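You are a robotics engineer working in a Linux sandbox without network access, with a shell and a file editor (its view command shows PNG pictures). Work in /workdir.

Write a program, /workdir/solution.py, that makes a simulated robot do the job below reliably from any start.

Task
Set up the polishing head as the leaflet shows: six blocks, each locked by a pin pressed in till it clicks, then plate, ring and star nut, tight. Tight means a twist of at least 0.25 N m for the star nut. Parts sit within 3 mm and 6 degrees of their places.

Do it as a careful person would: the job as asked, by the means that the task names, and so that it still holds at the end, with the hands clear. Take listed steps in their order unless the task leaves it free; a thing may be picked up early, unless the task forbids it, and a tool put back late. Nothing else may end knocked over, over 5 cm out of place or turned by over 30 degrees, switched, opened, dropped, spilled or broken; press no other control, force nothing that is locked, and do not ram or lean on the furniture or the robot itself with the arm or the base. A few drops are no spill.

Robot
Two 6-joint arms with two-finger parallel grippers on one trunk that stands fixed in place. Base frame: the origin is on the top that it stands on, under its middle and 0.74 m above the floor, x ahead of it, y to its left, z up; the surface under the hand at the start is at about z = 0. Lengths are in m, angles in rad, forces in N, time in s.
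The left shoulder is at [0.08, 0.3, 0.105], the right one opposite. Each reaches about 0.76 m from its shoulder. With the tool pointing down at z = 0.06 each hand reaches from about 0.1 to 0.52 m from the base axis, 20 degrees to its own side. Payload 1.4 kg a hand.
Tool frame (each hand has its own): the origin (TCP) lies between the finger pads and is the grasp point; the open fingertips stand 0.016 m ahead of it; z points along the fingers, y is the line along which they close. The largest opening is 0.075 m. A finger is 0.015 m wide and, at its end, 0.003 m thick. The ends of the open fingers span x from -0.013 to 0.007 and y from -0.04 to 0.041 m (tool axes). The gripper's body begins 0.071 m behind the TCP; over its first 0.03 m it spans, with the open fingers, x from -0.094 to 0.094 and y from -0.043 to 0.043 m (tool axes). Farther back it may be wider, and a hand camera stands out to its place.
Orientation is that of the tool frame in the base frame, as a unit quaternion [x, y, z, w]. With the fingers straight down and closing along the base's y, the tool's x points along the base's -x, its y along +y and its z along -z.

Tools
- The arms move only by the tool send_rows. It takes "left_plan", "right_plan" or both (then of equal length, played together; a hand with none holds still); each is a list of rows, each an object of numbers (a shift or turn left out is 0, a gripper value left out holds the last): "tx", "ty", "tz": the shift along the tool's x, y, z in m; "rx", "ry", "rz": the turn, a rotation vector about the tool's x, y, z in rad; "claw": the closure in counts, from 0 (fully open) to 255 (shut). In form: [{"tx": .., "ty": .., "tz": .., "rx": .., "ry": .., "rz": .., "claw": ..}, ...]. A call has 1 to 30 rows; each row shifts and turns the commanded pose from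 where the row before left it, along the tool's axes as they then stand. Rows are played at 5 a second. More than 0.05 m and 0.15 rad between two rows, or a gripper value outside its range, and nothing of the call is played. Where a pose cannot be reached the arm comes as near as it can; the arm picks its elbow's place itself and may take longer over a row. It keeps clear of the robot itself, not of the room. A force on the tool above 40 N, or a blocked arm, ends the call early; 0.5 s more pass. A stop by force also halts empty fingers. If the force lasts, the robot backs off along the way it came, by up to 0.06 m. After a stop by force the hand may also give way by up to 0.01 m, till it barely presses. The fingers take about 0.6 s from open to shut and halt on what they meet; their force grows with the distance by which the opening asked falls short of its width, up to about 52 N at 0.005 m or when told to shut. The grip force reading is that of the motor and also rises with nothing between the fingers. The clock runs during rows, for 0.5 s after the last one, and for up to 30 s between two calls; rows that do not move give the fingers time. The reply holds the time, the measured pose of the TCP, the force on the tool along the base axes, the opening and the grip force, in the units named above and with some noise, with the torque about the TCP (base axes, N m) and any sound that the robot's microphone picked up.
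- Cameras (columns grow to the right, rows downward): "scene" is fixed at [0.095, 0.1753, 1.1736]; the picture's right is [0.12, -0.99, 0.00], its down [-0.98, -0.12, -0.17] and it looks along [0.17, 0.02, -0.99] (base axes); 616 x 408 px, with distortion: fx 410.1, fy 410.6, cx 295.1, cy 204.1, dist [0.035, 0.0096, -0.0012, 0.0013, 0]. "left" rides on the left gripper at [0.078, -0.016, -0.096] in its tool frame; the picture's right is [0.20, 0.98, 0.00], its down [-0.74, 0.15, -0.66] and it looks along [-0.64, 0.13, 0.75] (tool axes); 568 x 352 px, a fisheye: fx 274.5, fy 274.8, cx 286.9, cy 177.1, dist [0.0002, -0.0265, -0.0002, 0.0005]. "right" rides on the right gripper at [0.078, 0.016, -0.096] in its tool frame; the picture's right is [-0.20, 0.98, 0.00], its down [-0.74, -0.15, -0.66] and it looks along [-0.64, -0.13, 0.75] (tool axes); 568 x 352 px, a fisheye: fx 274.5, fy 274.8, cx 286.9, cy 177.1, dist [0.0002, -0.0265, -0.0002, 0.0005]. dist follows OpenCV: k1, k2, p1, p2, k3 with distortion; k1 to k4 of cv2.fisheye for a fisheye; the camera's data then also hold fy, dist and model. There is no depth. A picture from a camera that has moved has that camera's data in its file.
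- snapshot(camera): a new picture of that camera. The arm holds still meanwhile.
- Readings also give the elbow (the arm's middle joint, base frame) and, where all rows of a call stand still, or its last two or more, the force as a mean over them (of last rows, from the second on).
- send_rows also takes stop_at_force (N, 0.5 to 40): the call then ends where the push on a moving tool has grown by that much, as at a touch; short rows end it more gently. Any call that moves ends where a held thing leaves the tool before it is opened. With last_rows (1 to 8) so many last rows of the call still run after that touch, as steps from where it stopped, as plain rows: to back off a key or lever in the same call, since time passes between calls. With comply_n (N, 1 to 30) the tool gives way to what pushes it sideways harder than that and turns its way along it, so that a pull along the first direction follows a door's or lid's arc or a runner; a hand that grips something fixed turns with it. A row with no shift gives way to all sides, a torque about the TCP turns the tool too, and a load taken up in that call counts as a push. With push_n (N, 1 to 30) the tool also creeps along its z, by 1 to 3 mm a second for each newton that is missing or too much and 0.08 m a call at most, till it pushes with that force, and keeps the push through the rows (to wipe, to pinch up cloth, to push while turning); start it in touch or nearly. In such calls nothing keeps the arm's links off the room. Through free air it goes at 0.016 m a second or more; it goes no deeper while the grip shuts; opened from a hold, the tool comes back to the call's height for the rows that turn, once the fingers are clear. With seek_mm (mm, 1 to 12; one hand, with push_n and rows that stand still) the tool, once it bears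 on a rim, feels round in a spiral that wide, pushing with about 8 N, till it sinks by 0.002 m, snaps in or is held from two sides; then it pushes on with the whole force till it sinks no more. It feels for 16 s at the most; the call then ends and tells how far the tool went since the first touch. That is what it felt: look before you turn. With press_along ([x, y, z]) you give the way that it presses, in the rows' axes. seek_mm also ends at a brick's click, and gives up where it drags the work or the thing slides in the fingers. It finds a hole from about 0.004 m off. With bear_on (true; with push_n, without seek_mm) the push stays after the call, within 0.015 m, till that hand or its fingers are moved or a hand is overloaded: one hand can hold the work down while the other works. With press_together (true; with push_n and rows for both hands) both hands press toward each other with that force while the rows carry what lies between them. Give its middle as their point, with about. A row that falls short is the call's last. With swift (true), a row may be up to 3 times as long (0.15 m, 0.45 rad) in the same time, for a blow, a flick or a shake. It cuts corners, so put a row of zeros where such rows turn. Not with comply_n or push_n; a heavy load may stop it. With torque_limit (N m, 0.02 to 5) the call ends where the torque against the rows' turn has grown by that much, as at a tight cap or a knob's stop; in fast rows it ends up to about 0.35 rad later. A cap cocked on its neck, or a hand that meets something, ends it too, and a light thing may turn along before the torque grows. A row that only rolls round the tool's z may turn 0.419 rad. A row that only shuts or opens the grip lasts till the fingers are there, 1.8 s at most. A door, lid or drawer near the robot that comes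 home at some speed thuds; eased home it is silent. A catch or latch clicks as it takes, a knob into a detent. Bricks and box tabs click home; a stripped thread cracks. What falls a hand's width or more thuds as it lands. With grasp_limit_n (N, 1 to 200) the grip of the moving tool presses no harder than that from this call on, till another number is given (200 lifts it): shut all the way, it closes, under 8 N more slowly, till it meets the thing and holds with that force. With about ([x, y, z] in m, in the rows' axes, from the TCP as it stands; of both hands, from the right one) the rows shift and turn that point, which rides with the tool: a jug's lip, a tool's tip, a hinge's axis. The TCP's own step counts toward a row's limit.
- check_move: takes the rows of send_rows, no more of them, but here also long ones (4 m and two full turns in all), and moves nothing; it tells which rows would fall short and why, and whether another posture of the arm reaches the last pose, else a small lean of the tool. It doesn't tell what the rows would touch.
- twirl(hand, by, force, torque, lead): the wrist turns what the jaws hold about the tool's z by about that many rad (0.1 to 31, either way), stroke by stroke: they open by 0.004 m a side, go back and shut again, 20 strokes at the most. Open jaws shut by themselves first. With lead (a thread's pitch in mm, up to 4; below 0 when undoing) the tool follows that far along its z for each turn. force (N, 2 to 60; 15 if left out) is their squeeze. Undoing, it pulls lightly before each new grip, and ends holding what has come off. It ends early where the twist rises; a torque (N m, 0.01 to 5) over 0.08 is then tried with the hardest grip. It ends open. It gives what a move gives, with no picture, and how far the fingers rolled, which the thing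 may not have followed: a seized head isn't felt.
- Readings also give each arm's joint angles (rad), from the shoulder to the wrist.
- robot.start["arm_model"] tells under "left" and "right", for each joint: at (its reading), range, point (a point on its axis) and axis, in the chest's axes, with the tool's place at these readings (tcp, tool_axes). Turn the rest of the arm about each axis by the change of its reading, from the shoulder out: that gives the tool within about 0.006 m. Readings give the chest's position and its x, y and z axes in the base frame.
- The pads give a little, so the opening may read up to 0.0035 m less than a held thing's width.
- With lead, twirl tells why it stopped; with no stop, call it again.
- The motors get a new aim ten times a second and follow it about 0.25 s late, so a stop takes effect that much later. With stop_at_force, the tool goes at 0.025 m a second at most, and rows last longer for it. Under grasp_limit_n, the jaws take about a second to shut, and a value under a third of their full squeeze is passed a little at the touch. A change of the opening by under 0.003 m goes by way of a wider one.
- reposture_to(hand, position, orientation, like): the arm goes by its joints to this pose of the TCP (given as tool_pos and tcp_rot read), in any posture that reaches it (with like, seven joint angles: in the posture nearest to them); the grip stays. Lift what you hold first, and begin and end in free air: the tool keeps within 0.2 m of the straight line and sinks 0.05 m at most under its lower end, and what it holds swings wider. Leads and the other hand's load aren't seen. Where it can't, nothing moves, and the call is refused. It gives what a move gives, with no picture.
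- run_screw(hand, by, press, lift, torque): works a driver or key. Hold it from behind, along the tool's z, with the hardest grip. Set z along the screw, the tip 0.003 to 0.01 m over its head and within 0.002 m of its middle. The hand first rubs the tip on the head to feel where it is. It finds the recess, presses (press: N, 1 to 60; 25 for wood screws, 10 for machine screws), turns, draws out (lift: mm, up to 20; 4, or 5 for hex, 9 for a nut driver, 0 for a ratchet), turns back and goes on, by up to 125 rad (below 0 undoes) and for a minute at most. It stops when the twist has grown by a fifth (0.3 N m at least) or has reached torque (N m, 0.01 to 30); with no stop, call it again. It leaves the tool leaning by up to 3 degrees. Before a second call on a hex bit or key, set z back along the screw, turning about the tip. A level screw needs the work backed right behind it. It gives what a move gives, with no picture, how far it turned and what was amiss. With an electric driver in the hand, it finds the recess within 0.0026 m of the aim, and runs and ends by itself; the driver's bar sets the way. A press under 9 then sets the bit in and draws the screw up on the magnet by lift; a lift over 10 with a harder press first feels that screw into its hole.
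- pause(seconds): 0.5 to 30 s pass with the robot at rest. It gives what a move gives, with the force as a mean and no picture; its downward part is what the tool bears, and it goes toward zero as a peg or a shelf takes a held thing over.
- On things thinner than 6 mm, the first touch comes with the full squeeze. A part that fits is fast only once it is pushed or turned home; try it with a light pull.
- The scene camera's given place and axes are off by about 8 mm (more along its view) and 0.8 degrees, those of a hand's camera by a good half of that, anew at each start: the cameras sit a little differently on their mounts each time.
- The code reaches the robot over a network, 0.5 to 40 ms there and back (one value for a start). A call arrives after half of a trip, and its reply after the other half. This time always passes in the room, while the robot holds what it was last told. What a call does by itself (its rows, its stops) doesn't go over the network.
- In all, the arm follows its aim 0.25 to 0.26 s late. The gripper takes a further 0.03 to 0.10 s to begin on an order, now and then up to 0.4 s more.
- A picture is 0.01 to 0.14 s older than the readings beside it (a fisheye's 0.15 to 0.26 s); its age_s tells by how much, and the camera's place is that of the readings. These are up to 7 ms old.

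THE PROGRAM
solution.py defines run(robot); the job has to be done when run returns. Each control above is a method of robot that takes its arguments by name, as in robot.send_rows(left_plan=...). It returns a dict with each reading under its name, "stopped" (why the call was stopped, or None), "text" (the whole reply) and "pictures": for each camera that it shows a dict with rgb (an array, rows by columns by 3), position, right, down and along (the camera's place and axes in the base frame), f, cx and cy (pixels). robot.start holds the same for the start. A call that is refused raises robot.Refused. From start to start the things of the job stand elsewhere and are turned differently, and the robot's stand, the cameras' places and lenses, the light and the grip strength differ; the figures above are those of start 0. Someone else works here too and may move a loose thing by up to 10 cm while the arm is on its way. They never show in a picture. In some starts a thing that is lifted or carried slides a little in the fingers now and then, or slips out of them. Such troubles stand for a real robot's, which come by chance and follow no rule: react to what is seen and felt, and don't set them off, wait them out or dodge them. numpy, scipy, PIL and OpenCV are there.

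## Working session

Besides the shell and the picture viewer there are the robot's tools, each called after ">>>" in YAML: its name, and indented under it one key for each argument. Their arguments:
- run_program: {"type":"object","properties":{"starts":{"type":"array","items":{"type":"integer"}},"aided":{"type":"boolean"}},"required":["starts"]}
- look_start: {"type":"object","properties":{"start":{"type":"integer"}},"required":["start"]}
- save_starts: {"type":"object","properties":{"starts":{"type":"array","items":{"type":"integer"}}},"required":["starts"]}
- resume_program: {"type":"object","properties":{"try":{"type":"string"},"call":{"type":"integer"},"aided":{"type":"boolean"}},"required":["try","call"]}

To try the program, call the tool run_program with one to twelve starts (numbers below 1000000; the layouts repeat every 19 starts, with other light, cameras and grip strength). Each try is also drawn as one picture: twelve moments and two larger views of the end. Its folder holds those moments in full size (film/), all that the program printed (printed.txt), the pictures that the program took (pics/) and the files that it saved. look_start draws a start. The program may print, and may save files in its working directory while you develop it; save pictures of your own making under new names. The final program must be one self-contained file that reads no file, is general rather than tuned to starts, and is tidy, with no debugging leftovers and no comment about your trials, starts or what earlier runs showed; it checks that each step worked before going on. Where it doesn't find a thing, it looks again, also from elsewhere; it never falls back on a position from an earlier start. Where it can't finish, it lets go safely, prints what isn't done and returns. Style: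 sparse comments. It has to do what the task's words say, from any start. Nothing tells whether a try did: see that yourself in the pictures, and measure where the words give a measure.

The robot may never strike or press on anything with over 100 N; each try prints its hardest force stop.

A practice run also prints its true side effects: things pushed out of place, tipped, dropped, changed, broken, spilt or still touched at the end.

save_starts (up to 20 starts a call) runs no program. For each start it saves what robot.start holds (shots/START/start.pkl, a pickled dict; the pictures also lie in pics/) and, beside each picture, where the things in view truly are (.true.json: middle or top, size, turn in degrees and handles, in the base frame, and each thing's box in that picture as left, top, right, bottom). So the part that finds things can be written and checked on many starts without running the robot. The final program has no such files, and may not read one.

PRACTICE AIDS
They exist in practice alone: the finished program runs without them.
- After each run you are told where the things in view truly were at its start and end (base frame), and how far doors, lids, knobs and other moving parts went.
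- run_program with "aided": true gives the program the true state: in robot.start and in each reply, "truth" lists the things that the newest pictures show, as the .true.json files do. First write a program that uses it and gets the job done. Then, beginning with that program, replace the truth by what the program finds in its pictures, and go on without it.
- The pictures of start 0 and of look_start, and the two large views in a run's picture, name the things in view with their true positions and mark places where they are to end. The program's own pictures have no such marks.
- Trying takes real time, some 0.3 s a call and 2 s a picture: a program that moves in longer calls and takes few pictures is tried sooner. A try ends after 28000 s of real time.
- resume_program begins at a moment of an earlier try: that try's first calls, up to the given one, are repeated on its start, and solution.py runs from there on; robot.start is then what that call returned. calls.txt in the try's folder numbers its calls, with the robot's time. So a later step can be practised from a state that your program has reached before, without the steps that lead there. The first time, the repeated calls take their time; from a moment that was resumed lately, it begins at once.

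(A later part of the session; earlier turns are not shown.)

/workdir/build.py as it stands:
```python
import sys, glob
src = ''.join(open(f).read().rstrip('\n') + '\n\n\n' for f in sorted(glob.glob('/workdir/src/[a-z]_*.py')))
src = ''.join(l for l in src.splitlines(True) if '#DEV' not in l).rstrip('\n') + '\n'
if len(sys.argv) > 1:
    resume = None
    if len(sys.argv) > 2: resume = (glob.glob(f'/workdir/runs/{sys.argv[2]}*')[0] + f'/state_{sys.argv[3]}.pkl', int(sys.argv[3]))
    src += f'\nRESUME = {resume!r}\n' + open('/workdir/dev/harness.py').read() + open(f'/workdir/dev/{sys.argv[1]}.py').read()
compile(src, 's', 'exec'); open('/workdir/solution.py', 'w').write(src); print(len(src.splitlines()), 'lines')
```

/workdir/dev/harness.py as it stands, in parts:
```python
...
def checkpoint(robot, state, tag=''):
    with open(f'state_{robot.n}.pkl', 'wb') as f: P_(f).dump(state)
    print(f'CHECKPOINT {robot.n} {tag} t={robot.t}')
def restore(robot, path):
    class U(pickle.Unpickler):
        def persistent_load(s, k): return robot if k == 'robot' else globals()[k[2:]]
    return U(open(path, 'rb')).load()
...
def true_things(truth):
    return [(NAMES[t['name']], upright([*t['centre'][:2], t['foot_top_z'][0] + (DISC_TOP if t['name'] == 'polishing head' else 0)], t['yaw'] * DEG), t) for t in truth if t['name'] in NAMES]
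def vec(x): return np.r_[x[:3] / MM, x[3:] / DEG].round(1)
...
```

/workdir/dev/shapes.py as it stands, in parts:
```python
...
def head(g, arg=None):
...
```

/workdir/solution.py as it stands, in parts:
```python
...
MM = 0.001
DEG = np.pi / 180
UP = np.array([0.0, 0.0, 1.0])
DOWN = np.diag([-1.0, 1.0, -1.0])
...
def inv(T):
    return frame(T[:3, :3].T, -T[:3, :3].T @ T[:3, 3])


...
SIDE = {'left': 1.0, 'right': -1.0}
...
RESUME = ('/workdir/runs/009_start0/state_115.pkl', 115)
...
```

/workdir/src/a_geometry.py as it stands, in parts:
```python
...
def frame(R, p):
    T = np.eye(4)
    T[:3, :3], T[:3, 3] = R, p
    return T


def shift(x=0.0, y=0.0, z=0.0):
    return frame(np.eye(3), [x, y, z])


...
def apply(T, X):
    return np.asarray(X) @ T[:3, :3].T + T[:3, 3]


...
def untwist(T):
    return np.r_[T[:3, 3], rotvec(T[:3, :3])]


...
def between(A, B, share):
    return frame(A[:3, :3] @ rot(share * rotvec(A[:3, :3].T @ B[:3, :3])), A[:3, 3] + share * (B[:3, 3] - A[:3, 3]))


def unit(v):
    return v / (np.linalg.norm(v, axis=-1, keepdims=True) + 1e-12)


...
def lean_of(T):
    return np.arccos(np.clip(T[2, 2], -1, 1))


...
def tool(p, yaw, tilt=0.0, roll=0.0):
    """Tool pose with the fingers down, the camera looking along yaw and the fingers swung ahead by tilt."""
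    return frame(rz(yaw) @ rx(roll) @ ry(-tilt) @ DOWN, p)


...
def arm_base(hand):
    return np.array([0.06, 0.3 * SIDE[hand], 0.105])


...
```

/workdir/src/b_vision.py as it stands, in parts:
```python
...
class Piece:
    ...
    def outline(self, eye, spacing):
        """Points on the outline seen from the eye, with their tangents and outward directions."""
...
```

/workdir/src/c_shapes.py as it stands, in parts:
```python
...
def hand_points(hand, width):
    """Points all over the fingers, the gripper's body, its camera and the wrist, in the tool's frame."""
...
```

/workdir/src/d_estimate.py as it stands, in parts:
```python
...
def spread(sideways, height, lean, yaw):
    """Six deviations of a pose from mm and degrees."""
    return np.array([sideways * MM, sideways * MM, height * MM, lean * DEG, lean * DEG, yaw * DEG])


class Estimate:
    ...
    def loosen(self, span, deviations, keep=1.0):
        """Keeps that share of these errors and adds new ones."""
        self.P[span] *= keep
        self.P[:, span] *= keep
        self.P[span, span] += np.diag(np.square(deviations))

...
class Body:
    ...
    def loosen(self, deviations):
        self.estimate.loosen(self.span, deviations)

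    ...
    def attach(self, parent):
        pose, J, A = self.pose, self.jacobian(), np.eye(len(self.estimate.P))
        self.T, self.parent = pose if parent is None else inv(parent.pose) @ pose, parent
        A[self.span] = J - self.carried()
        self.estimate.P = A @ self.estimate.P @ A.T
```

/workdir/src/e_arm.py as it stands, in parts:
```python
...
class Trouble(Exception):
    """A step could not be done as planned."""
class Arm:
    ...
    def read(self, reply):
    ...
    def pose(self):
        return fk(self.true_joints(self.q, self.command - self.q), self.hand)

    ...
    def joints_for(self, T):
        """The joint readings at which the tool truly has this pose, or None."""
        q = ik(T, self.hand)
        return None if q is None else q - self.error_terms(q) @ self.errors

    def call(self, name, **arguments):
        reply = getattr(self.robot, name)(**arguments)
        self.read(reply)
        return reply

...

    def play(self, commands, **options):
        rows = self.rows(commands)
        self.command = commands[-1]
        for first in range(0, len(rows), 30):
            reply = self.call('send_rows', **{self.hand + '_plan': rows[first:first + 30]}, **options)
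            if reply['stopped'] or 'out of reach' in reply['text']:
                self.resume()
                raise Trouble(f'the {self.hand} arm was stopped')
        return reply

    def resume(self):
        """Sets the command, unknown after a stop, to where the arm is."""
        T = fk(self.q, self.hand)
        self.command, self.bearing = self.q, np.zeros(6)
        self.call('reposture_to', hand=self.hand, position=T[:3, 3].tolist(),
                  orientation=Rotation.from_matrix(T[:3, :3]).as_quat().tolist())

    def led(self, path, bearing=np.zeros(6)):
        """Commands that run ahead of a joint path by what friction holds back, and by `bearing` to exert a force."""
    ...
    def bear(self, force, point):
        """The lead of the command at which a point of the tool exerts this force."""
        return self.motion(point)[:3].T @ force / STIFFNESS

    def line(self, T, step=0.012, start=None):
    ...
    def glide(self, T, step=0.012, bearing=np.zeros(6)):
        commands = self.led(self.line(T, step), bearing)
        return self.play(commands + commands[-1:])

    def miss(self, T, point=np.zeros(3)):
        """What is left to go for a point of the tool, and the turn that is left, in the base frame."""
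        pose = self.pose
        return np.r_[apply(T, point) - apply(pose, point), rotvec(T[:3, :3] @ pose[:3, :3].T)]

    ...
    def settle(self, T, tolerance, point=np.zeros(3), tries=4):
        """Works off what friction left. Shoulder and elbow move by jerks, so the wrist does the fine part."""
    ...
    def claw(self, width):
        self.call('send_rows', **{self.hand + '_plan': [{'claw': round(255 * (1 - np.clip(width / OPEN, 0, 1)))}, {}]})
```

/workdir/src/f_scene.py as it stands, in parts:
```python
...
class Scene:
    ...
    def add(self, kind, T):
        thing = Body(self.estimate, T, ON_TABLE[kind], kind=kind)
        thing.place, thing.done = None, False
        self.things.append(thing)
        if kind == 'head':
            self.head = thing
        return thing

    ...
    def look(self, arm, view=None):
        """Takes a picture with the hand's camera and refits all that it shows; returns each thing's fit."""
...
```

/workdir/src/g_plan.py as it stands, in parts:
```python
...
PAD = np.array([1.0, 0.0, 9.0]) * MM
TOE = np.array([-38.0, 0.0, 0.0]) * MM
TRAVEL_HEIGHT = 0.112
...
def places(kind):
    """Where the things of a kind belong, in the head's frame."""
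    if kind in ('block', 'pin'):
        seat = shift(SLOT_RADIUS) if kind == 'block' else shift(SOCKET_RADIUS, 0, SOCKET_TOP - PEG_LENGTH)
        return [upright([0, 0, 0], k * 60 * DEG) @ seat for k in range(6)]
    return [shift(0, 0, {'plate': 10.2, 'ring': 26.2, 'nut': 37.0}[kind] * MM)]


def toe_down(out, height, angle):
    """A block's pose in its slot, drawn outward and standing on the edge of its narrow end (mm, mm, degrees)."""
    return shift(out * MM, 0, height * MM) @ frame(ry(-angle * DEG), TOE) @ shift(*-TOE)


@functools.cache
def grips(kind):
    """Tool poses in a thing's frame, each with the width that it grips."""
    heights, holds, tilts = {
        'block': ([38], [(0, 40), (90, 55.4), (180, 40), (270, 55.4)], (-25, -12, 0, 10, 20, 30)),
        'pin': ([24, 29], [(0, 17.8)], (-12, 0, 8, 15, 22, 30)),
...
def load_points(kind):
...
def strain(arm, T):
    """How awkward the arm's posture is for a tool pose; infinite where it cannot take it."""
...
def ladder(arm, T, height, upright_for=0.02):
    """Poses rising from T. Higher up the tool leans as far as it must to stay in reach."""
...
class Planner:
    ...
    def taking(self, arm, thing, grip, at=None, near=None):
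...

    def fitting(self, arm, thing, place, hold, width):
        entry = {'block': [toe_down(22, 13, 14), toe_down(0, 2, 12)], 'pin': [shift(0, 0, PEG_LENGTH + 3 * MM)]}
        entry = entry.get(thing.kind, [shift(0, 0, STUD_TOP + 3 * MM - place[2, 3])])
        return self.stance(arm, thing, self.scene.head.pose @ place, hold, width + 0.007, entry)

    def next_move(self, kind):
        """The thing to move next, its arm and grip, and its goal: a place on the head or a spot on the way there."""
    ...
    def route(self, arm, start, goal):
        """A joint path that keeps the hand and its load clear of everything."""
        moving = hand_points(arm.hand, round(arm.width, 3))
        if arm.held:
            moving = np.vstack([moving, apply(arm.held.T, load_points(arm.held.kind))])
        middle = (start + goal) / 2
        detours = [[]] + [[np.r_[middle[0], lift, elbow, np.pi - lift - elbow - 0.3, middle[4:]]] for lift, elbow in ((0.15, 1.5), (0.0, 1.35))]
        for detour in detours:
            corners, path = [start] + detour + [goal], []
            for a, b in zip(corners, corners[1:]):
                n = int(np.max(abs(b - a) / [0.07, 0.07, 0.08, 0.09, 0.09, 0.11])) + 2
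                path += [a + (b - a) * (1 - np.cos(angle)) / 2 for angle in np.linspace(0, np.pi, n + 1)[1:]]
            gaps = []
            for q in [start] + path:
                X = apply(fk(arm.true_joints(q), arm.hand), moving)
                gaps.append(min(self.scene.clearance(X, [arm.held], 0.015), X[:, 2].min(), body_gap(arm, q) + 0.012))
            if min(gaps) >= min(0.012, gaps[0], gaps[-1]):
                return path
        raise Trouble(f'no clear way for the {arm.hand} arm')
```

View /workdir/v/a.png

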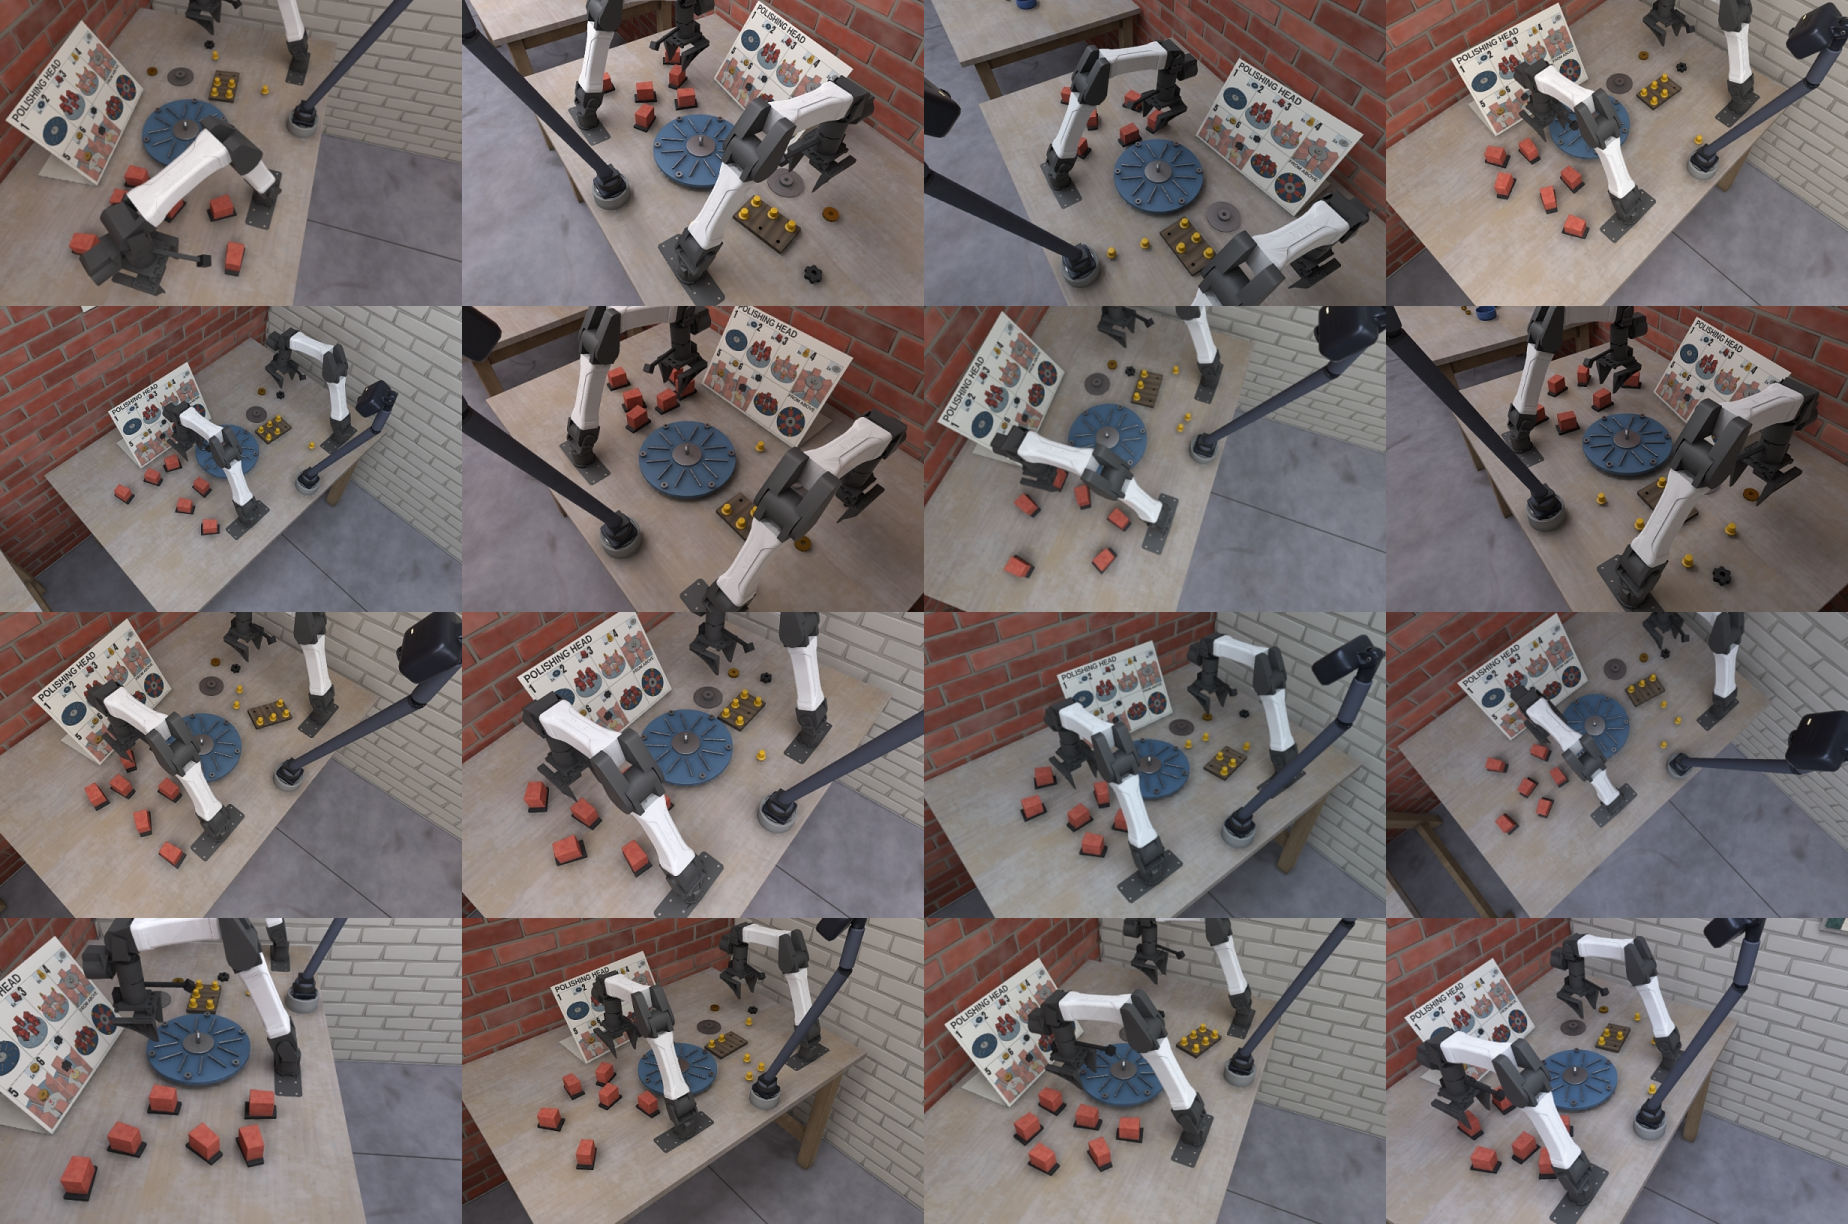

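```bash
cd /workdir && cat > src/i_job.py <<'EOF'
# ---------------------------------------------------------------- the job

PARK = np.array([0.6, -0.25, 1.95, 1.2, 0.0, 0.0])
GRIP_TOLERANCE = spread(1.2, 1.5, 2, 2)
IN_HAND = spread(1.5, 1, 3, 3)


def mirrored(q, hand):
    return q * [SIDE[hand], 1, 1, 1, SIDE[hand], SIDE[hand]]


class Hands:
    """Carrying, taking and letting go."""

    def __init__(self, scene):
        self.scene, self.planner, self.busy = scene, Planner(scene), set(scene.arms.values())

    def rise(self, arm):
        """Joint path from where the arm is up to the height at which it travels."""
        lowest = apply(arm.pose, arm.outline())[:, 2].min()
        for upright_for in (0.02, 0.008, -1.0):
            way = ladder(arm, arm.pose, TRAVEL_HEIGHT - lowest, upright_for) if lowest < TRAVEL_HEIGHT - 0.01 else [None]
            if way:
                return [arm.joints_for(T) for T in way[1:]]
        return list(np.linspace(arm.q, np.r_[arm.q[0], arm.q[1] - 0.3, arm.q[2:]], 8)[1:])

    def go(self, arm, goal):
        path = self.rise(arm)
        path += path[-1:] + self.planner.route(arm, path[-1] if path else arm.q, goal)
        commands = arm.led(path)
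        arm.play(commands + commands[-1:], check=True)

    def park(self, arm):
        if arm in self.busy:
            self.go(arm, mirrored(PARK, arm.hand))
            self.busy.discard(arm)

    def travel(self, arm, T):
        for other in self.scene.arms.values():
            if other is not arm:
                self.park(other)
        self.busy.add(arm)
        self.go(arm, arm.joints_for(T))

    def descend(self, arm, way, height):
        """Follows a way down to that height over its lower end."""
        stop = way[0][2, 3] + height
        k = next((k for k, T in enumerate(way) if T[2, 3] > stop + MM), len(way) - 1)
        goal = between(way[k - 1], way[k], (stop - way[k - 1][2, 3]) / (way[k][2, 3] - way[k - 1][2, 3]))
        poses = [T for T in way[:k - 1:-1] if T[2, 3] < arm.pose[2, 3] + 5 * MM][::2] + [goal]
        path = arm.line(poses[0], 0.02) + [arm.joints_for(T) for T in poses[1:]]
        commands = arm.led(path)
        arm.play(commands + commands[-1:], check=True)

    def sight(self, arm, thing):
        fit = self.scene.look(arm).get(thing)
        if not (fit and fit.good):
            raise Trouble(f'the {thing.kind} is not where it was')

    def take(self, arm, thing, grip):
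        stance = self.planner.taking(arm, thing, grip)
        arm.claw(stance.width)
        self.travel(arm, stance.way_in[-1])
        for height in (0.028, 0.0):
            self.sight(arm, thing)
            stance = self.planner.taking(arm, thing, grip, near=stance.T)
            if stance is None:
                raise Trouble(f'no room to grip the {thing.kind}')
            if abs(arm.width - stance.width) > 5 * MM:
                arm.claw(stance.width)
            if height:
                self.descend(arm, stance.way_in, height)
        arm.settle(shift(0, 0, 0.025) @ stance.T, spread(1.5, 5, 2, 2), PAD)
        arm.glide(stance.T, 0.007)
        arm.settle(stance.T, GRIP_TOLERANCE, PAD)
        print('   grip miss', vec(arm.miss(stance.T, PAD)), 'gap', round(stance.gap / MM, 1))  #DEV
        arm.claw(0)
        print('   width', arm.width, 'miss', vec(arm.miss(stance.T, PAD)))  #DEV
        if not -4.5 * MM < arm.width - grip.width < 3 * MM:
            arm.claw(stance.width)
            raise Trouble(f'the {thing.kind} was not gripped as planned')
        thing.attach(arm)
        thing.loosen(IN_HAND)
        arm.held = thing

    def bring(self, arm, place, height):
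        """Carries the held thing to just over the start of its way into a place."""
        thing = arm.held
        stance = self.planner.fitting(arm, thing, place, inv(thing.T), arm.width)
        if stance is None:
            raise Trouble(f'the {thing.kind} cannot be fitted as it is held')
        self.travel(arm, stance.way_in[-1])
        self.sight(arm, thing)
        stance = self.planner.fitting(arm, thing, place, inv(thing.T), arm.width, stance.T)
        if stance is None:
            raise Trouble(f'the {thing.kind} cannot be fitted as it is held')
        self.descend(arm, stance.way_in, height)
        return inv(self.scene.head.pose) @ stance.pose

    def let_go(self, arm, parent=None):
        thing, arm.held = arm.held, None
        arm.play(arm.led([arm.q]))
        thing.attach(parent)
        thing.loosen(spread(0.7, 0.7, 1.5, 1))
        arm.claw(arm.width + 0.009)
EOF
python3 - <<'EOF'
import re
p='/workdir/src/e_arm.py'; s=open(p).read()
s=s.replace('''    def play(self, commands, **options):
        rows = self.rows(commands)
        self.command = commands[-1]
        for first in range(0, len(rows), 30):
            reply = self.call('send_rows', **{self.hand + '_plan': rows[first:first + 30]}, **options)
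''','''    def play(self, commands, check=False):
        rows = self.rows(commands)
        self.command = commands[-1]
        for first in range(0, len(rows), 30):
            plan = {self.hand + '_plan': rows[first:first + 30]}
            if check and 'fall short' in self.robot.check_move(**plan)['text']:
                self.resume()
                raise Trouble(f'the {self.hand} arm cannot go that way')
            reply = self.call('send_rows', **plan)
''')
s=s.replace('''    def call(self, name''','''    def outline(self, width=None):
        """Points all over the hand and what it holds."""
        points = hand_points(self.hand, round(width or self.width, 3))
        return np.vstack([points, apply(self.held.T, load_points(self.held.kind))]) if self.held else points

    def call(self, name''')
open(p,'w').write(s)
p='/workdir/src/g_plan.py'; s=open(p).read()
s=s.replace('''        moving = hand_points(arm.hand, round(arm.width, 3))
        if arm.held:
            moving = np.vstack([moving, apply(arm.held.T, load_points(arm.held.kind))])
        middle = (start + goal) / 2
''','''        moving, middle = arm.outline(), (start + goal) / 2
''')
s=s.replace("def fitting(self, arm, thing, place, hold, width):","def fitting(self, arm, thing, place, hold, width, near=None):").replace("width + 0.007, entry)","width + 0.007, entry, near)")
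m=re.search(r'@functools.cache\ndef load_points.*?\n\n\n',s,re.S); s=s.replace(m.group(0),'')
open(p,'w').write(s)
p='/workdir/src/c_shapes.py'; s=open(p).read(); s=s.rstrip('\n')+'\n\n\n'+m.group(0).rstrip('\n')+'\n'; open(p,'w').write(s)
EOF
cat > dev/x5.py <<'EOF'
def seat_block(hs, arm, place):
    sc, t = hs.scene, arm.held
    slot = hs.bring(arm, place, 0.004)
    def at(*a): return sc.head.pose @ slot @ toe_down(*a) @ inv(t.T)
    def toe(): return untwist(inv(sc.head.pose @ slot @ shift(*TOE)) @ t.pose @ shift(*TOE))
    def rel(tag): print('  ', tag, arm.robot.t, vec(toe()), 'lag', (arm.command - arm.q) / DEG, 'F', arm.force)
    for attempt in range(4):
        sc.look(arm); rel('seen')
        p = apply(t.T, TOE); out = (sc.head.pose @ slot)[:3, 0]
        arm.settle(at(22, 13, 14), np.array([1, 1, 2, 20, 20, 17]) * MM, p); rel('settled')
        arm.glide(at(22, 2.5, 14), .004); rel('down')
        if toe()[2] > 5.5 * MM:
            arm.glide(at(22, 15, 14), .005); continue
        arm.glide(at(0, 2.5, 12), .005, arm.bear(-1.0 * out, p)); rel('in')
        arm.glide(at(-.7, .5, 6), .003, arm.bear(-1.0 * out, p)); rel('half')
        arm.glide(at(-.7, 0, 0), .003, arm.bear(-.5 * out, p) + arm.bear(-4 * UP, t.T[:3, 3])); rel('flat')
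        sc.look(arm); rel('seen')
        if abs(toe()[2]) < 3.5 * MM: break
        arm.glide(shift(0, 0, .015) @ arm.pose, .005); arm.glide(at(22, 15, 14), .005)
    hs.let_go(arm, sc.head)
    arm.play(arm.led(hs.rise(arm)[:4] * 1)); sc.look(arm); print('  left', vec(untwist(inv(slot) @ t.T)))
def main(robot):
    sc = Scene(robot); hs = Hands(sc); pl = hs.planner; L = sc.arms['left']; R = sc.arms['right']
    for kind, T, t in true_things(robot.truth): sc.add(kind, T)
    print([t.kind for t in sc.things])
    for a in (L, R): a.resume()
    H = sc.head.pose[:3, 3]
    for a in (R, L):
        d = H - arm_base(a.hand); y0 = np.arctan2(d[1], d[0]); r = min(np.linalg.norm(d[:2]) - .04, .36)
        for dy, z, tilt in ((0, .2, .2), (.7, .16, .2), (-.7, .16, .1)):
            T = tool([*(arm_base(a.hand)[:2] + r * unit(d[:2])), z], y0 + dy, tilt)
            hs.travel(a, T); sc.look(a)
        print(a.errors[:6] / DEG, a.errors[6:10] * 100)
    checkpoint(robot, hs)
    while True:
        t0 = time.process_time(); m = pl.next_move('block')
        if m is None: break
        print('MOVE', sc.things.index(m.thing), m.thing.pose[:2, 3], m.arm.hand, m.place, 'tilt', lean_of(m.grip.T @ frame(DOWN, [0, 0, 0])) / DEG, m.grip.width, f'{time.process_time() - t0:.1f}s')
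        hs.take(m.arm, m.thing, m.grip); checkpoint(robot, (hs, m))
        seat_block(hs, m.arm, places('block')[m.place]); m.thing.place = m.place; checkpoint(robot, hs)
EOF
python3 build.py x5
```

```text
1250 lines
```

>>> run_program:
  starts: [0]
  aided: true

```text
start 0: the program ran to its end; ended at 162 s after 126 calls; force stops 0; side effects: none; picture: runs/013_start0/film.png
truly, at the start (base frame, m): polishing head middle [0.336, 0.141, 0.04], turned -85.0 degrees; abrasive block middle [0.255, 0.341, 0.029], turned 178.0 degrees; abrasive block middle [0.133, 0.468, 0.029], turned 149.0 degrees; abrasive block middle [0.264, 0.606, 0.029], turned 96.0 degrees; abrasive block middle [0.408, 0.356, 0.029], turned 40.0 degrees; abrasive block middle [0.347, 0.472, 0.029], turned -40.0 degrees; abrasive block middle [0.462, 0.475, 0.029], turned 94.0 degrees; clamp plate middle [0.438, -0.139, 0.008], turned -13.0 degrees; water ring middle [0.468, -0.241, 0.006], turned -103.0 degrees; lock pin middle [0.179, -0.07, 0.021], turned -109.0 degrees; lock pin middle [0.161, -0.121, 0.021], turned -109.0 degrees; lock pin middle [0.292, -0.329, 0.017], turned -169.0 degrees; lock pin middle [0.23, -0.088, 0.021], turned -109.0 degrees; lock pin middle [0.212, -0.139, 0.021], turned -109.0 degrees; lock pin middle [0.315, -0.252, 0.017], turned 117.0 degrees; star nut middle [0.403, -0.335, 0.008], turned -25.0 degrees
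truly, at the end (base frame, m): polishing head middle [0.336, 0.141, 0.04], turned -85.0 degrees; abrasive block middle [0.262, 0.175, 0.061], turned 155.0 degrees; abrasive block middle [0.133, 0.468, 0.029], turned 149.0 degrees; abrasive block middle [0.264, 0.606, 0.029], turned 96.0 degrees; abrasive block middle [0.343, 0.059, 0.061], turned -85.0 degrees; abrasive block middle [0.405, 0.493, 0.029], turned -40.0 degrees; abrasive block middle [0.329, 0.222, 0.061], turned 95.0 degrees; clamp plate middle [0.438, -0.139, 0.008], turned -13.0 degrees; water ring middle [0.468, -0.241, 0.006], turned -103.0 degrees; lock pin middle [0.179, -0.07, 0.021], turned -109.0 degrees; lock pin middle [0.161, -0.121, 0.021], turned -109.0 degrees; lock pin middle [0.292, -0.329, 0.017], turned -169.0 degrees; lock pin middle [0.23, -0.088, 0.021], turned -109.0 degrees; lock pin middle [0.212, -0.139, 0.021], turned -109.0 degrees; lock pin middle [0.315, -0.252, 0.017], turned 117.0 degrees; star nut middle [0.403, -0.335, 0.008], turned -25.0 degrees
0.92/1 bl4:1.00/0 pi12:0.90/0 bl5:0.90/0 pl7:0.97/1
   seen 105.7 [-1.2  0.2  0.7 -0.1 -0.1 -0.1] lag [-0.13 -0.69  2.02 -2.14  0.61  0.21] F [ 3.8 -1.6  6.7]
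  [85] look left 0.5s he0:0.84/5 bl1:0.96/2 bl6:0.92/1 pi9:0.93/0! bl4:1.00/1 pi12:0.81/0 bl5:1.00/1 pi13:0.79/0 pl7:0.95/1
  left [-0.9  0.1  1.1 -0.1 -0.3 -0.2]
CHECKPOINT 85  t=109.5
MOVE 4 [0.42 0.36] left 0 tilt 10.000000000000012 0.04 2.2s
  [89] look left 0.1s bl4:1.00/2 bl5:0.99/1 bl3:0.93/1
  [92] look left 0.3s he0:0.94/1 bl4:1.00/3 bl5:0.95/1 bl3:0.97/0
CHECKPOINT 96  t=124.9
  [101] look left 0.5s he0:0.92/2 bl4:0.91/2 pi12:0.70/1 pi9:0.78/0 pi13:0.84/0 pl7:1.00/0 pi10:0.95/1
  [104] look left 0.4s he0:0.92/4 bl4:0.89/0 pi12:0.86/1 pi9:0.85/1 pi13:0.95/0 pl7:1.00/0 pi10:0.95/0
   seen 134.8 [ 11.7  -6.6  12.8  -1.3 -11.7  -0.1] lag [ 0.34 -1.    0.84 -1.93 -1.07 -0.35] F [ 2.3 -2.7  0. ]
   settled 138.9 [ 20.   -1.3  10.7  -0.2 -13.2   0. ] lag [ 0.18 -1.    0.27 -1.37 -1.09  0.51] F [ 2.7 -2.1 -0.5]
   down 140.0 [ 16.9  -5.3   0.7  -0.7 -12.6   0. ] lag [ 0.46 -1.07  0.71 -2.06 -1.15 -0.58] F [ 1.8 -2.4  1.2]
   in 141.6 [ -1.   -2.3   0.7  -0.6 -11.5  -0.1] lag [ 0.59 -1.47  1.18  1.3   1.21 -0.46] F [ 4.  -4.9  1.2]
   half 143.7 [-1.  -2.7  1.6 -0.6 -5.7 -0.1] lag [-0.01  1.02 -0.45  0.86  1.39  0.48] F [-4.4  1.9 -1.6]
   flat 145.8 [ 0.8 -3.5  1.9 -0.2 -0.1 -0.5] lag [ 0.11  2.37 -0.15  1.1   1.15  0.5 ] F [-4.   4.1  2.8]
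  [113] look left 0.6s he0:0.90/3 bl4:0.85/1 pi12:0.80/0 pi9:0.80/0 pi13:0.95/0 pl7:1.00/0 pi10:0.81/0
   seen 145.8 [ 0.8  0.4  0.4  0.2 -0.2 -0. ] lag [ 0.11  2.37 -0.15  1.1   1.15  0.5 ] F [-4.   4.1  2.8]
  [117] look left 0.4s he0:0.89/5 bl4:0.89/1 pi12:0.79/1 pi9:0.78/0 pi13:0.78/0 pl7:1.00/1 pi10:0.70/0 ri8:0.92/1
  left [ 0.8  0.5  0.9  0.2 -0.7 -0.1]
CHECKPOINT 117  t=149.7
MOVE 5 [0.35 0.47] left 5 tilt 10.000000000000012 0.0554 1.3s
  [123] look left 0.1s bl5:1.00/2 bl3:0.99/1
  [126] look left 0.1s bl3:0.97/2
Traceback (most recent call last):
  File "solution.py", line 1207, in run
    try: main(robot)
         ~~~~^^^^^^^
  File "solution.py", line 1249, in main
    hs.take(m.arm, m.thing, m.grip); checkpoint(robot, (hs, m))
    ~~~~~~~^^^^^^^^^^^^^^^^^^^^^^^^
  File "solution.py", line 1115, in take
    self.sight(arm, thing)
    ~~~~~~~~~~^^^^^^^^^^^^
  File "solution.py", line 1108, in sight
    raise Trouble(f'the {thing.kind} is not where it was')
<run_path>.Trouble: the block is not where it was

END calls 126 sim 162.2 real 318 waiting 299
```

```bash
cd /workdir && head -60 runs/013_start0/printed.txt | cut -c1-200
```

```text
['head', 'block', 'block', 'block', 'block', 'block', 'block', 'plate', 'ring', 'pin', 'pin', 'pin', 'pin', 'pin', 'pin', 'nut']
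  [7] look right 0.8s he0:0.95/1 pl7:1.00/1 bl1:1.00/0 bl4:1.00/0 bl2:0.88/0
  [10] look right 0.2s he0:0.94/1 bl1:1.00/1
  [13] look right 0.5s he0:0.97/1 pi12:1.00/0 pi13:1.00/0 pi14:0.96/0 pl7:0.98/1 bl1:1.00/1 ri8:0.45/0! nu15:0.96/0 bl4:0.97/0 bl5:0.98/1
[ 0.24 -0.23  1.22 -0.33 -0.26 -2.15] [-0.13 -0.07 -0.26 -0.15]
  [18] look left 0.6s he0:0.96/0 bl1:1.00/0! bl4:0.97/0 pi9:1.00/0 pi12:0.95/1 bl5:1.00/1 bl6:1.00/0 pl7:1.00/0
  [21] look left 0.3s he0:0.96/1 bl1:1.00/1 bl4:0.98/1 pl7:1.00/1 bl5:0.99/1 bl6:1.00/0 bl3:1.00/1
  [24] look left 0.3s he0:0.96/2 pi9:0.90/0 pl7:1.00/0
[ 0.16 -1.1   0.94 -1.05 -1.18  1.88] [ 0.26  0.11 -0.57 -0.53]
CHECKPOINT 24  t=35.0
MOVE 6 [0.47 0.48] left 3 tilt 10.000000000000012 0.0554 2.2s
  [28] look left 0.1s bl6:0.97/2
  [31] look left 0.1s bl6:0.95/3 bl4:0.89/2
CHECKPOINT 36  t=49.7
  [39] look left 0.3s he0:0.96/1 bl6:0.89/2 bl1:1.00/0 bl4:1.00/0 bl5:0.98/1 bl3:1.00/0
  [42] look left 0.3s he0:0.84/4 bl6:0.86/0 bl1:1.00/1 bl4:1.00/0 bl5:0.98/1 bl3:1.00/0
   seen 56.8 [ 22.9   4.5  14.4   0.9 -13.9   0.2] lag [ 0.25  0.21  0.53 -0.21  0.99 -0.49] F [ 0.8 -0.5 -0.9]
   settled 60.0 [ 21.3   0.6  12.7   0.3 -13.7  -0. ] lag [ 0.02 -0.08  0.53  1.01  1.03 -0.63] F [-0.6 -0.3 -1.3]
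   down 61.3 [ 22.4   3.    2.2   1.1 -14.   -0. ] lag [-0.34  0.72  1.3  -1.5   0.82  0.54] F [0.3 0.9 6.5]
   in 63.0 [  6.    1.9   2.    0.5 -12.8   0.2] lag [-0.84  1.18 -1.25 -2.19 -1.9   1.12] F [-4.8  5.7  1. ]
   half 65.3 [ 0.7  0.8  1.3  0.3 -6.1  0.4] lag [-0.02 -1.11  1.   -2.24 -1.72 -0.44] F [ 3.2 -1.3  2.4]
   flat 67.7 [-0.5  0.7  0.7 -0.3 -0.1  0.3] lag [ 0.24  0.02  1.34 -1.69 -1.56 -0.72] F [ 3.2 -2.7  6.5]
  [50] look left 0.3s he0:0.81/2 bl6:0.92/1 bl1:1.00/1 bl4:0.95/1 bl5:0.94/1
   seen 67.7 [-0.5 -1.2  0.6 -0.2  0.   0.2] lag [ 0.24  0.02  1.34 -1.69 -1.56 -0.72] F [ 3.2 -2.7  6.5]
  [54] look left 0.3s he0:0.81/5 bl6:0.95/2 bl1:1.00/2 bl4:0.99/0 bl5:0.97/1 pl7:1.00/1
  left [-0.5 -0.6  0.9  0.3  0.  -0.3]
CHECKPOINT 54  t=71.1
MOVE 1 [0.26 0.34] left 4 tilt 10.000000000000012 0.04 2.2s
  [58] look left 0.5s he0:0.88/3 bl1:1.00/3 bl6:0.99/1 bl5:1.00/1 bl4:1.00/1 bl3:1.00/0 pl7:1.00/1
  [61] look left 0.4s he0:0.88/2 bl1:1.00/4 bl2:1.00/2 bl6:0.96/0 bl5:0.99/1 bl4:0.99/1 bl3:1.00/0
CHECKPOINT 66  t=86.8
  [69] look left 0.6s he0:0.90/3 bl1:1.00/1 bl6:0.93/1 pi9:0.93/0 bl4:1.00/0 pi12:0.88/0 pi10:0.91/1! bl5:0.99/1 pl7:1.00/1
  [72] look left 0.4s he0:0.90/2 bl1:0.99/0 bl6:0.93/0 pi9:0.90/0 bl4:1.00/0 pi12:0.85/0 bl5:0.97/0 pi13:0.94/0
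   seen 94.2 [ 24.5  -0.4  10.2  -0.5 -15.3  -0.3] lag [ 0.5   0.24  0.37  0.39 -0.66 -0.49] F [-0.1  0.2 -0.4]
   settled 98.4 [ 19.5  -0.   11.9   0.  -13.9   0.1] lag [ 0.04 -1.68  0.37  1.54 -0.21 -0.07] F [ 1.8 -1.8 -3.4]
   down 99.7 [ 18.3   1.3   1.9   0.2 -13.4   0. ] lag [-0.14 -1.24  1.   -0.04  0.44 -0.67] F [ 2.8 -1.4  0.5]
   in 101.2 [  1.5   0.6   1.   -0.2 -12.7  -0.2] lag [ 0.42  0.56 -0.96 -2.6   0.4  -0.5 ] F [-6.5  2.4 -0.5]
   half 103.5 [-1.   1.6  1.3  0.3 -5.8 -0. ] lag [-0.14 -1.    0.69 -2.35  0.68  0.39] F [ 2.8 -1.5  1.7]
   flat 105.7 [-3.7  1.4  2.4  0.2  0.4  0.2] lag [-0.13 -0.69  2.02 -2.14  0.61  0.21] F [ 3.8 -1.6  6.7]
  [81] look left 0.5s he0:0.88/2 bl1:0.88/0 bl6:0.92/1 bl4:1.00/0 pi12:0.90/0 bl5:0.90/0 pl7:0.97/1
   seen 105.7 [-1.2  0.2  0.7 -0.1 -0.1 -0.1] lag [-0.13 -0.69  2.02 -2.14  0.61  0.21] F [ 3.8 -1.6  6.7]
  [85] look left 0.5s he0:0.84/5 bl1:0.96/2 bl6:0.92/1 pi9:0.93/0! bl4:1.00/1 pi12:0.81/0 bl5:1.00/1 pi13:0.79/0 pl7:0.95/1
  left [-0.9  0.1  1.1 -0.1 -0.3 -0.2]
CHECKPOINT 85  t=109.5
MOVE 4 [0.42 0.36] left 0 tilt 10.000000000000012 0.04 2.2s
  [89] look left 0.1s bl4:1.00/2 bl5:0.99/1 bl3:0.93/1
  [92] look left 0.3s he0:0.94/1 bl4:1.00/3 bl5:0.95/1 bl3:0.97/0
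CHECKPOINT 96  t=124.9
  [101] look left 0.5s he0:0.92/2 bl4:0.91/2 pi12:0.70/1 pi9:0.78/0 pi13:0.84/0 pl7:1.00/0 pi10:0.95/1
  [104] look left 0.4s he0:0.92/4 bl4:0.89/0 pi12:0.86/1 pi9:0.85/1 pi13:0.95/0 pl7:1.00/0 pi10:0.95/0
   seen 134.8 [ 11.7  -6.6  12.8  -1.3 -11.7  -0.1] lag [ 0.34 -1.    0.84 -1.93 -1.07 -0.35] F [ 2.3 -2.7  0. ]
   settled 138.9 [ 20.   -1.3  10.7  -0.2 -13.2   0. ] lag [ 0.18 -1.    0.27 -1.37 -1.09  0.51] F [ 2.7 -2.1 -0.5]
   down 140.0 [ 16.9  -5.3   0.7  -0.7 -12.6   0. ] lag [ 0.46 -1.07  0.71 -2.06 -1.15 -0.58] F [ 1.8 -2.4  1.2]
   in 141.6 [ -1.   -2.3   0.7  -0.6 -11.5  -0.1] lag [ 0.59 -1.47  1.18  1.3   1.21 -0.46] F [ 4.  -4.9  1.2]
   half 143.7 [-1.  -2.7  1.6 -0.6 -5.7 -0.1] lag [-0.01  1.02 -0.45  0.86  1.39  0.48] F [-4.4  1.9 -1.6]
   flat 145.8 [ 0.8 -3.5  1.9 -0.2 -0.1 -0.5] lag [ 0.11  2.37 -0.15  1.1   1.15  0.5 ] F [-4.   4.1  2.8]
  [113] look left 0.6s he0:0.90/3 bl4:0.85/1 pi12:0.80/0 pi9:0.80/0 pi13:0.95/0 pl7:1.00/0 pi10:0.81/0
   seen 145.8 [ 0.8  0.4  0.4  0.2 -0.2 -0. ] lag [ 0.11  2.37 -0.15  1.1   1.15  0.5 ] F [-4.   4.1  2.8]
  [117] look left 0.4s he0:0.89/5 bl4:0.89/1 pi12:0.79/1 pi9:0.78/0 pi13:0.78/0 pl7:1.00/1 pi10:0.70/0 ri8:0.92/1
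  left [ 0.8  0.5  0.9  0.2 -0.7 -0.1]
```

View /workdir/runs/013_start0/film.png

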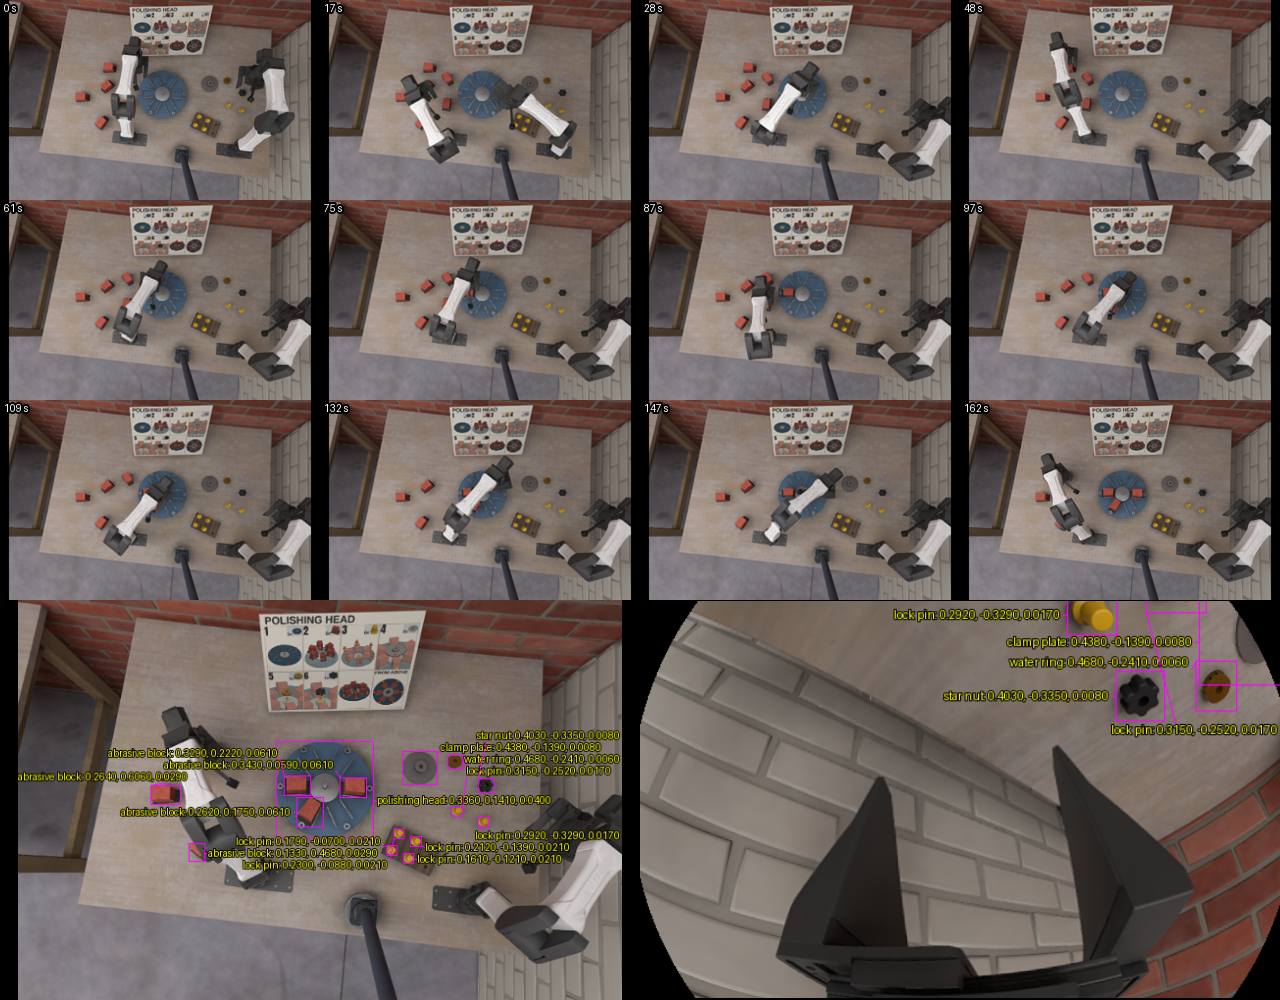

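```bash
cd /workdir && cat > dev/x6.py <<'EOF'
def wander(hs, a, rng, groups, n):
    sc = hs.scene; H = sc.head.pose[:3, 3]
    for g in range(groups):
        while True:
            ang = rng.uniform(0, 6.28); p = H + rng.uniform(0, .12) * np.array([np.cos(ang), np.sin(ang), 0]); p[2] = .14 + (.04 if a.held else 0)
            d = p - arm_base(a.hand); y0 = np.arctan2(d[1], d[0]) + rng.uniform(-1.7, 1.7); tilt = rng.uniform(-15, 30) * DEG
            T = tool(p, y0, tilt, rng.normal() * 5 * DEG)
            cam = T @ a.camera.T; c = apply(inv(cam), H)
            if strain(a, T) < 2 and unit(c)[2] > .85: break
        hs.travel(a, T); a.robot.snapshot(camera=a.hand); q0 = a.q.copy()
        for i in range(n):
            q = q0 + rng.normal(size=6) * np.array([1, 1, 1.5, 2.5, 2.5, 2]) * DEG
            if i % 3 == 2: q = np.where(rng.random(6) < .3, q, a.command)
            path = list(np.linspace(a.command, q, 4)[1:]); a.play(path + path[-1:]); a.robot.snapshot(camera=a.hand)
def main(robot):
    hs = restore(robot, RESUME[0]); sc = hs.scene; L = sc.arms['left']; rng = np.random.default_rng(1)
    wander(hs, L, rng, 14, 7)
    m = hs.planner.next_move('block'); hs.take(m.arm, m.thing, m.grip); checkpoint(robot, hs)
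    wander(hs, L, rng, 5, 6)
EOF
sed -i 's/^PARK = .*/PARK = np.array([0.3, -0.25, 1.95, 1.2, 0.0, 0.0])/' src/i_job.py
python3 - <<'EOF'
p='/workdir/build.py'; s=open(p).read()
s=s.replace("src = ''.join(l for l in src.splitlines(True) if '#DEV' not in l)","src = ''.join(l for l in src.splitlines(True) if '#DEV' not in l or (len(sys.argv) > 1 and 'self.last' not in l))")
open(p,'w').write(s)
EOF
python3 build.py x6 013 24; cat dev/e4.py | head -80
```

```text
1231 lines
def run(robot):
    d = Dev(robot)
    try: main(robot, d)
    finally: d.save()
def main(robot, d):
    tr = robot.start['truth']
    def extra(r): return [l for l in r['text'].split('\n') if not l.startswith(('left_','right_','chest','t:'))]
    def show(tag, h, r):
        P = pose(r, h); print(tag, r['t'], P[:3, 3], 'dq', np.degrees(joints(r, h) - ik(d.cmd[h], h)).round(2), r[h + '_ft_force'], r['stopped'], extra(r))
    def jgo(h, T, still=2, **kw):
        a, b = ik(d.cmd[h], h), ik(T, h)
        n = int(max(np.abs(a - b).max() / 0.08, 1))
        rows = []
        P = d.cmd[h]
        for i in range(1, n + 1):
            Q = fk(a + (b - a) * i / n, h); rows += rows_between(P, Q, 0.045, 0.14); P = Q
        rows += [{}] * still
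        for i in range(0, len(rows), 30): r = d.call('send_rows', **{h + '_plan': rows[i:i + 30]}, **kw)
        d.cmd[h] = T
        if 'out of reach' in r['text']: show('SHORT', h, r); rep(h, T)
        return r
    def rep(h, T):
        r = d.call('reposture_to', hand=h, position=T[:3, 3].tolist(), orientation=Rot.from_matrix(T[:3, :3]).as_quat().tolist()); d.cmd[h] = T; show('reposture', h, r)
    def at(n): return [np.array(t['centre']) for t in tr if t['name'] == n]
    H = at('polishing head')[0]
    T = tool([0.39, 0.29, 0.15], 0, 0.1)
    t0 = time.time(); rep('left', T); rep('left', T); print(time.time() - t0)
    t0 = time.time(); r = robot.check_move(left_plan=[{'tx': 0.02}, {'tx': 0.3}]); print(r['text'], list(r), time.time() - t0)
    r = robot.check_move(left_plan=[{'tx': 0.02}]); print(r['text'])
    T = tool([H[0] - .05, H[1] + .05, 0.12], -0.8, 0.2); jgo('left', T); d.snap('left')
    q = ik(T, 'left'); sg = np.array([.5, 1, -1, 1, 1, 1])
    for s in [1] * 5 + [-1] * 9 + [1] * 8:
        q = q + np.radians(0.5) * sg * s; jgo('left', fk(q, 'left')); d.snap('left'); LOG[-1][2]['qcmd'] = q
    jgo('left', tool([0.33, 0.3, 0.15], 0, 0.1))
    h = 'right'
    rep(h, tool([0.39, -0.29, 0.15], 0, 0.1))
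    def look(h, c, z, yaw, tilt, back=0.0):
        p = np.array([c[0], c[1], z]) - back * np.array([np.cos(yaw), np.sin(yaw), 0]); T = tool(p, yaw, tilt)
        if margin(T, h) < 0.03: print('skip', c, yaw, tilt); return
        jgo(h, T); d.snap(h)
    look(h, H, 0.14, 0.8, 0.2, 0.08); look(h, H, 0.14, 1.6, 0.2, 0.08); look(h, H, 0.14, 0.0, 0.2, 0.08)
    for c in [at('lock pin')[5], at('lock pin')[3], at('star nut')[0], at('water ring')[0], at('clamp plate')[0]]:
        y0 = np.arctan2(c[1] + .3, c[0] - .06)
        look(h, c, 0.11, y0, 0.1, -0.02)
        for z, tilt, back in ((0.065, 0.02, 0.0), (0.065, 0.35, 0.005), (0.06, 0.6, 0.02)): look(h, c, z, y0, tilt, back)
        jgo(h, tool([c[0], c[1], 0.11], y0, 0.2))
    jgo(h, tool([0.36, -0.38, 0.1], 0, 0.1)); r = d.call('send_rows', right_plan=[{'claw': 255}]); show('shut', h, r)
    r = jgo(h, tool([0.36, -0.38, 0.04], 0, 0.0)); show('low', h, r)
    r = d.call('send_rows', right_plan=[{'tz': 0.005}] * 10, stop_at_force=6); show('touch', h, r)
    r = d.call('send_rows', right_plan=[{}] * 3); show('still', h, r)
    r = d.call('send_rows', right_plan=[{}] * 10, push_n=10); show('push10', h, r)
    r = d.call('send_rows', right_plan=[{}] * 3); show('still', h, r)
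    r = d.call('send_rows', right_plan=[{}] * 10, push_n=25); show('push25', h, r)
    r = d.call('send_rows', right_plan=[{}] * 3); show('still', h, r)
    for k in range(5): r = d.call('send_rows', right_plan=[{'tz': 0.002}] * 2); show('deeper', h, r)
    r = d.call('send_rows', right_plan=[{'tz': -0.01}] * 5 + [{}] * 2); show('up', h, r)
    d.save()
```

>>> resume_program:
  try: "runs/013_start0"
  call: 24
  aided: true

```text
start 0: the program ran to its end; ended at 286 s after 325 calls; force stops 0; side effects: ph block5 is still touched; picture: runs/014_start0/film.png
truly, at the start (base frame, m): polishing head middle [0.336, 0.141, 0.04], turned -85.0 degrees; abrasive block middle [0.255, 0.341, 0.029], turned 178.0 degrees; abrasive block middle [0.133, 0.468, 0.029], turned 149.0 degrees; abrasive block middle [0.264, 0.606, 0.029], turned 96.0 degrees; abrasive block middle [0.408, 0.356, 0.029], turned 40.0 degrees; abrasive block middle [0.347, 0.472, 0.029], turned -40.0 degrees; abrasive block middle [0.462, 0.475, 0.029], turned 94.0 degrees; clamp plate middle [0.438, -0.139, 0.008], turned -13.0 degrees; water ring middle [0.468, -0.241, 0.006], turned -103.0 degrees; lock pin middle [0.179, -0.07, 0.021], turned -109.0 degrees; lock pin middle [0.161, -0.121, 0.021], turned -109.0 degrees; lock pin middle [0.292, -0.329, 0.017], turned -169.0 degrees; lock pin middle [0.23, -0.088, 0.021], turned -109.0 degrees; lock pin middle [0.212, -0.139, 0.021], turned -109.0 degrees; lock pin middle [0.315, -0.252, 0.017], turned 117.0 degrees; star nut middle [0.403, -0.335, 0.008], turned -25.0 degrees
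truly, at the end (base frame, m): polishing head middle [0.336, 0.141, 0.04], turned -85.0 degrees; abrasive block middle [0.255, 0.341, 0.029], turned 178.0 degrees; abrasive block middle [0.133, 0.468, 0.029], turned 149.0 degrees; abrasive block middle [0.264, 0.606, 0.029], turned 96.0 degrees; abrasive block middle [0.408, 0.356, 0.029], turned 40.0 degrees; abrasive block middle [0.347, 0.472, 0.029], turned -40.0 degrees; abrasive block middle [0.295, 0.199, 0.149], turned 34.0 degrees; clamp plate middle [0.438, -0.139, 0.008], turned -13.0 degrees; water ring middle [0.468, -0.241, 0.006], turned -103.0 degrees; lock pin middle [0.179, -0.07, 0.021], turned -109.0 degrees; lock pin middle [0.161, -0.121, 0.021], turned -109.0 degrees; lock pin middle [0.292, -0.329, 0.017], turned -169.0 degrees; lock pin middle [0.23, -0.088, 0.021], turned -109.0 degrees; lock pin middle [0.212, -0.139, 0.021], turned -109.0 degrees; lock pin middle [0.315, -0.252, 0.017], turned 117.0 degrees; star nut middle [0.403, -0.335, 0.008], turned -25.0 degrees
  [266] look left 0.1s bl6:0.98/2
  [269] look left 0.1s bl6:1.00/3 bl4:0.91/2
   grip miss [ 0.3  0.8 -0.6  0.   0.3  0. ] gap 12.0
   width 0.0556 miss [-0.1  1.6 -0.6 -0.1  0.3  0.2]
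CHECKPOINT 274  t=226.1
END calls 349 sim 285.9 real 489 waiting 482
```

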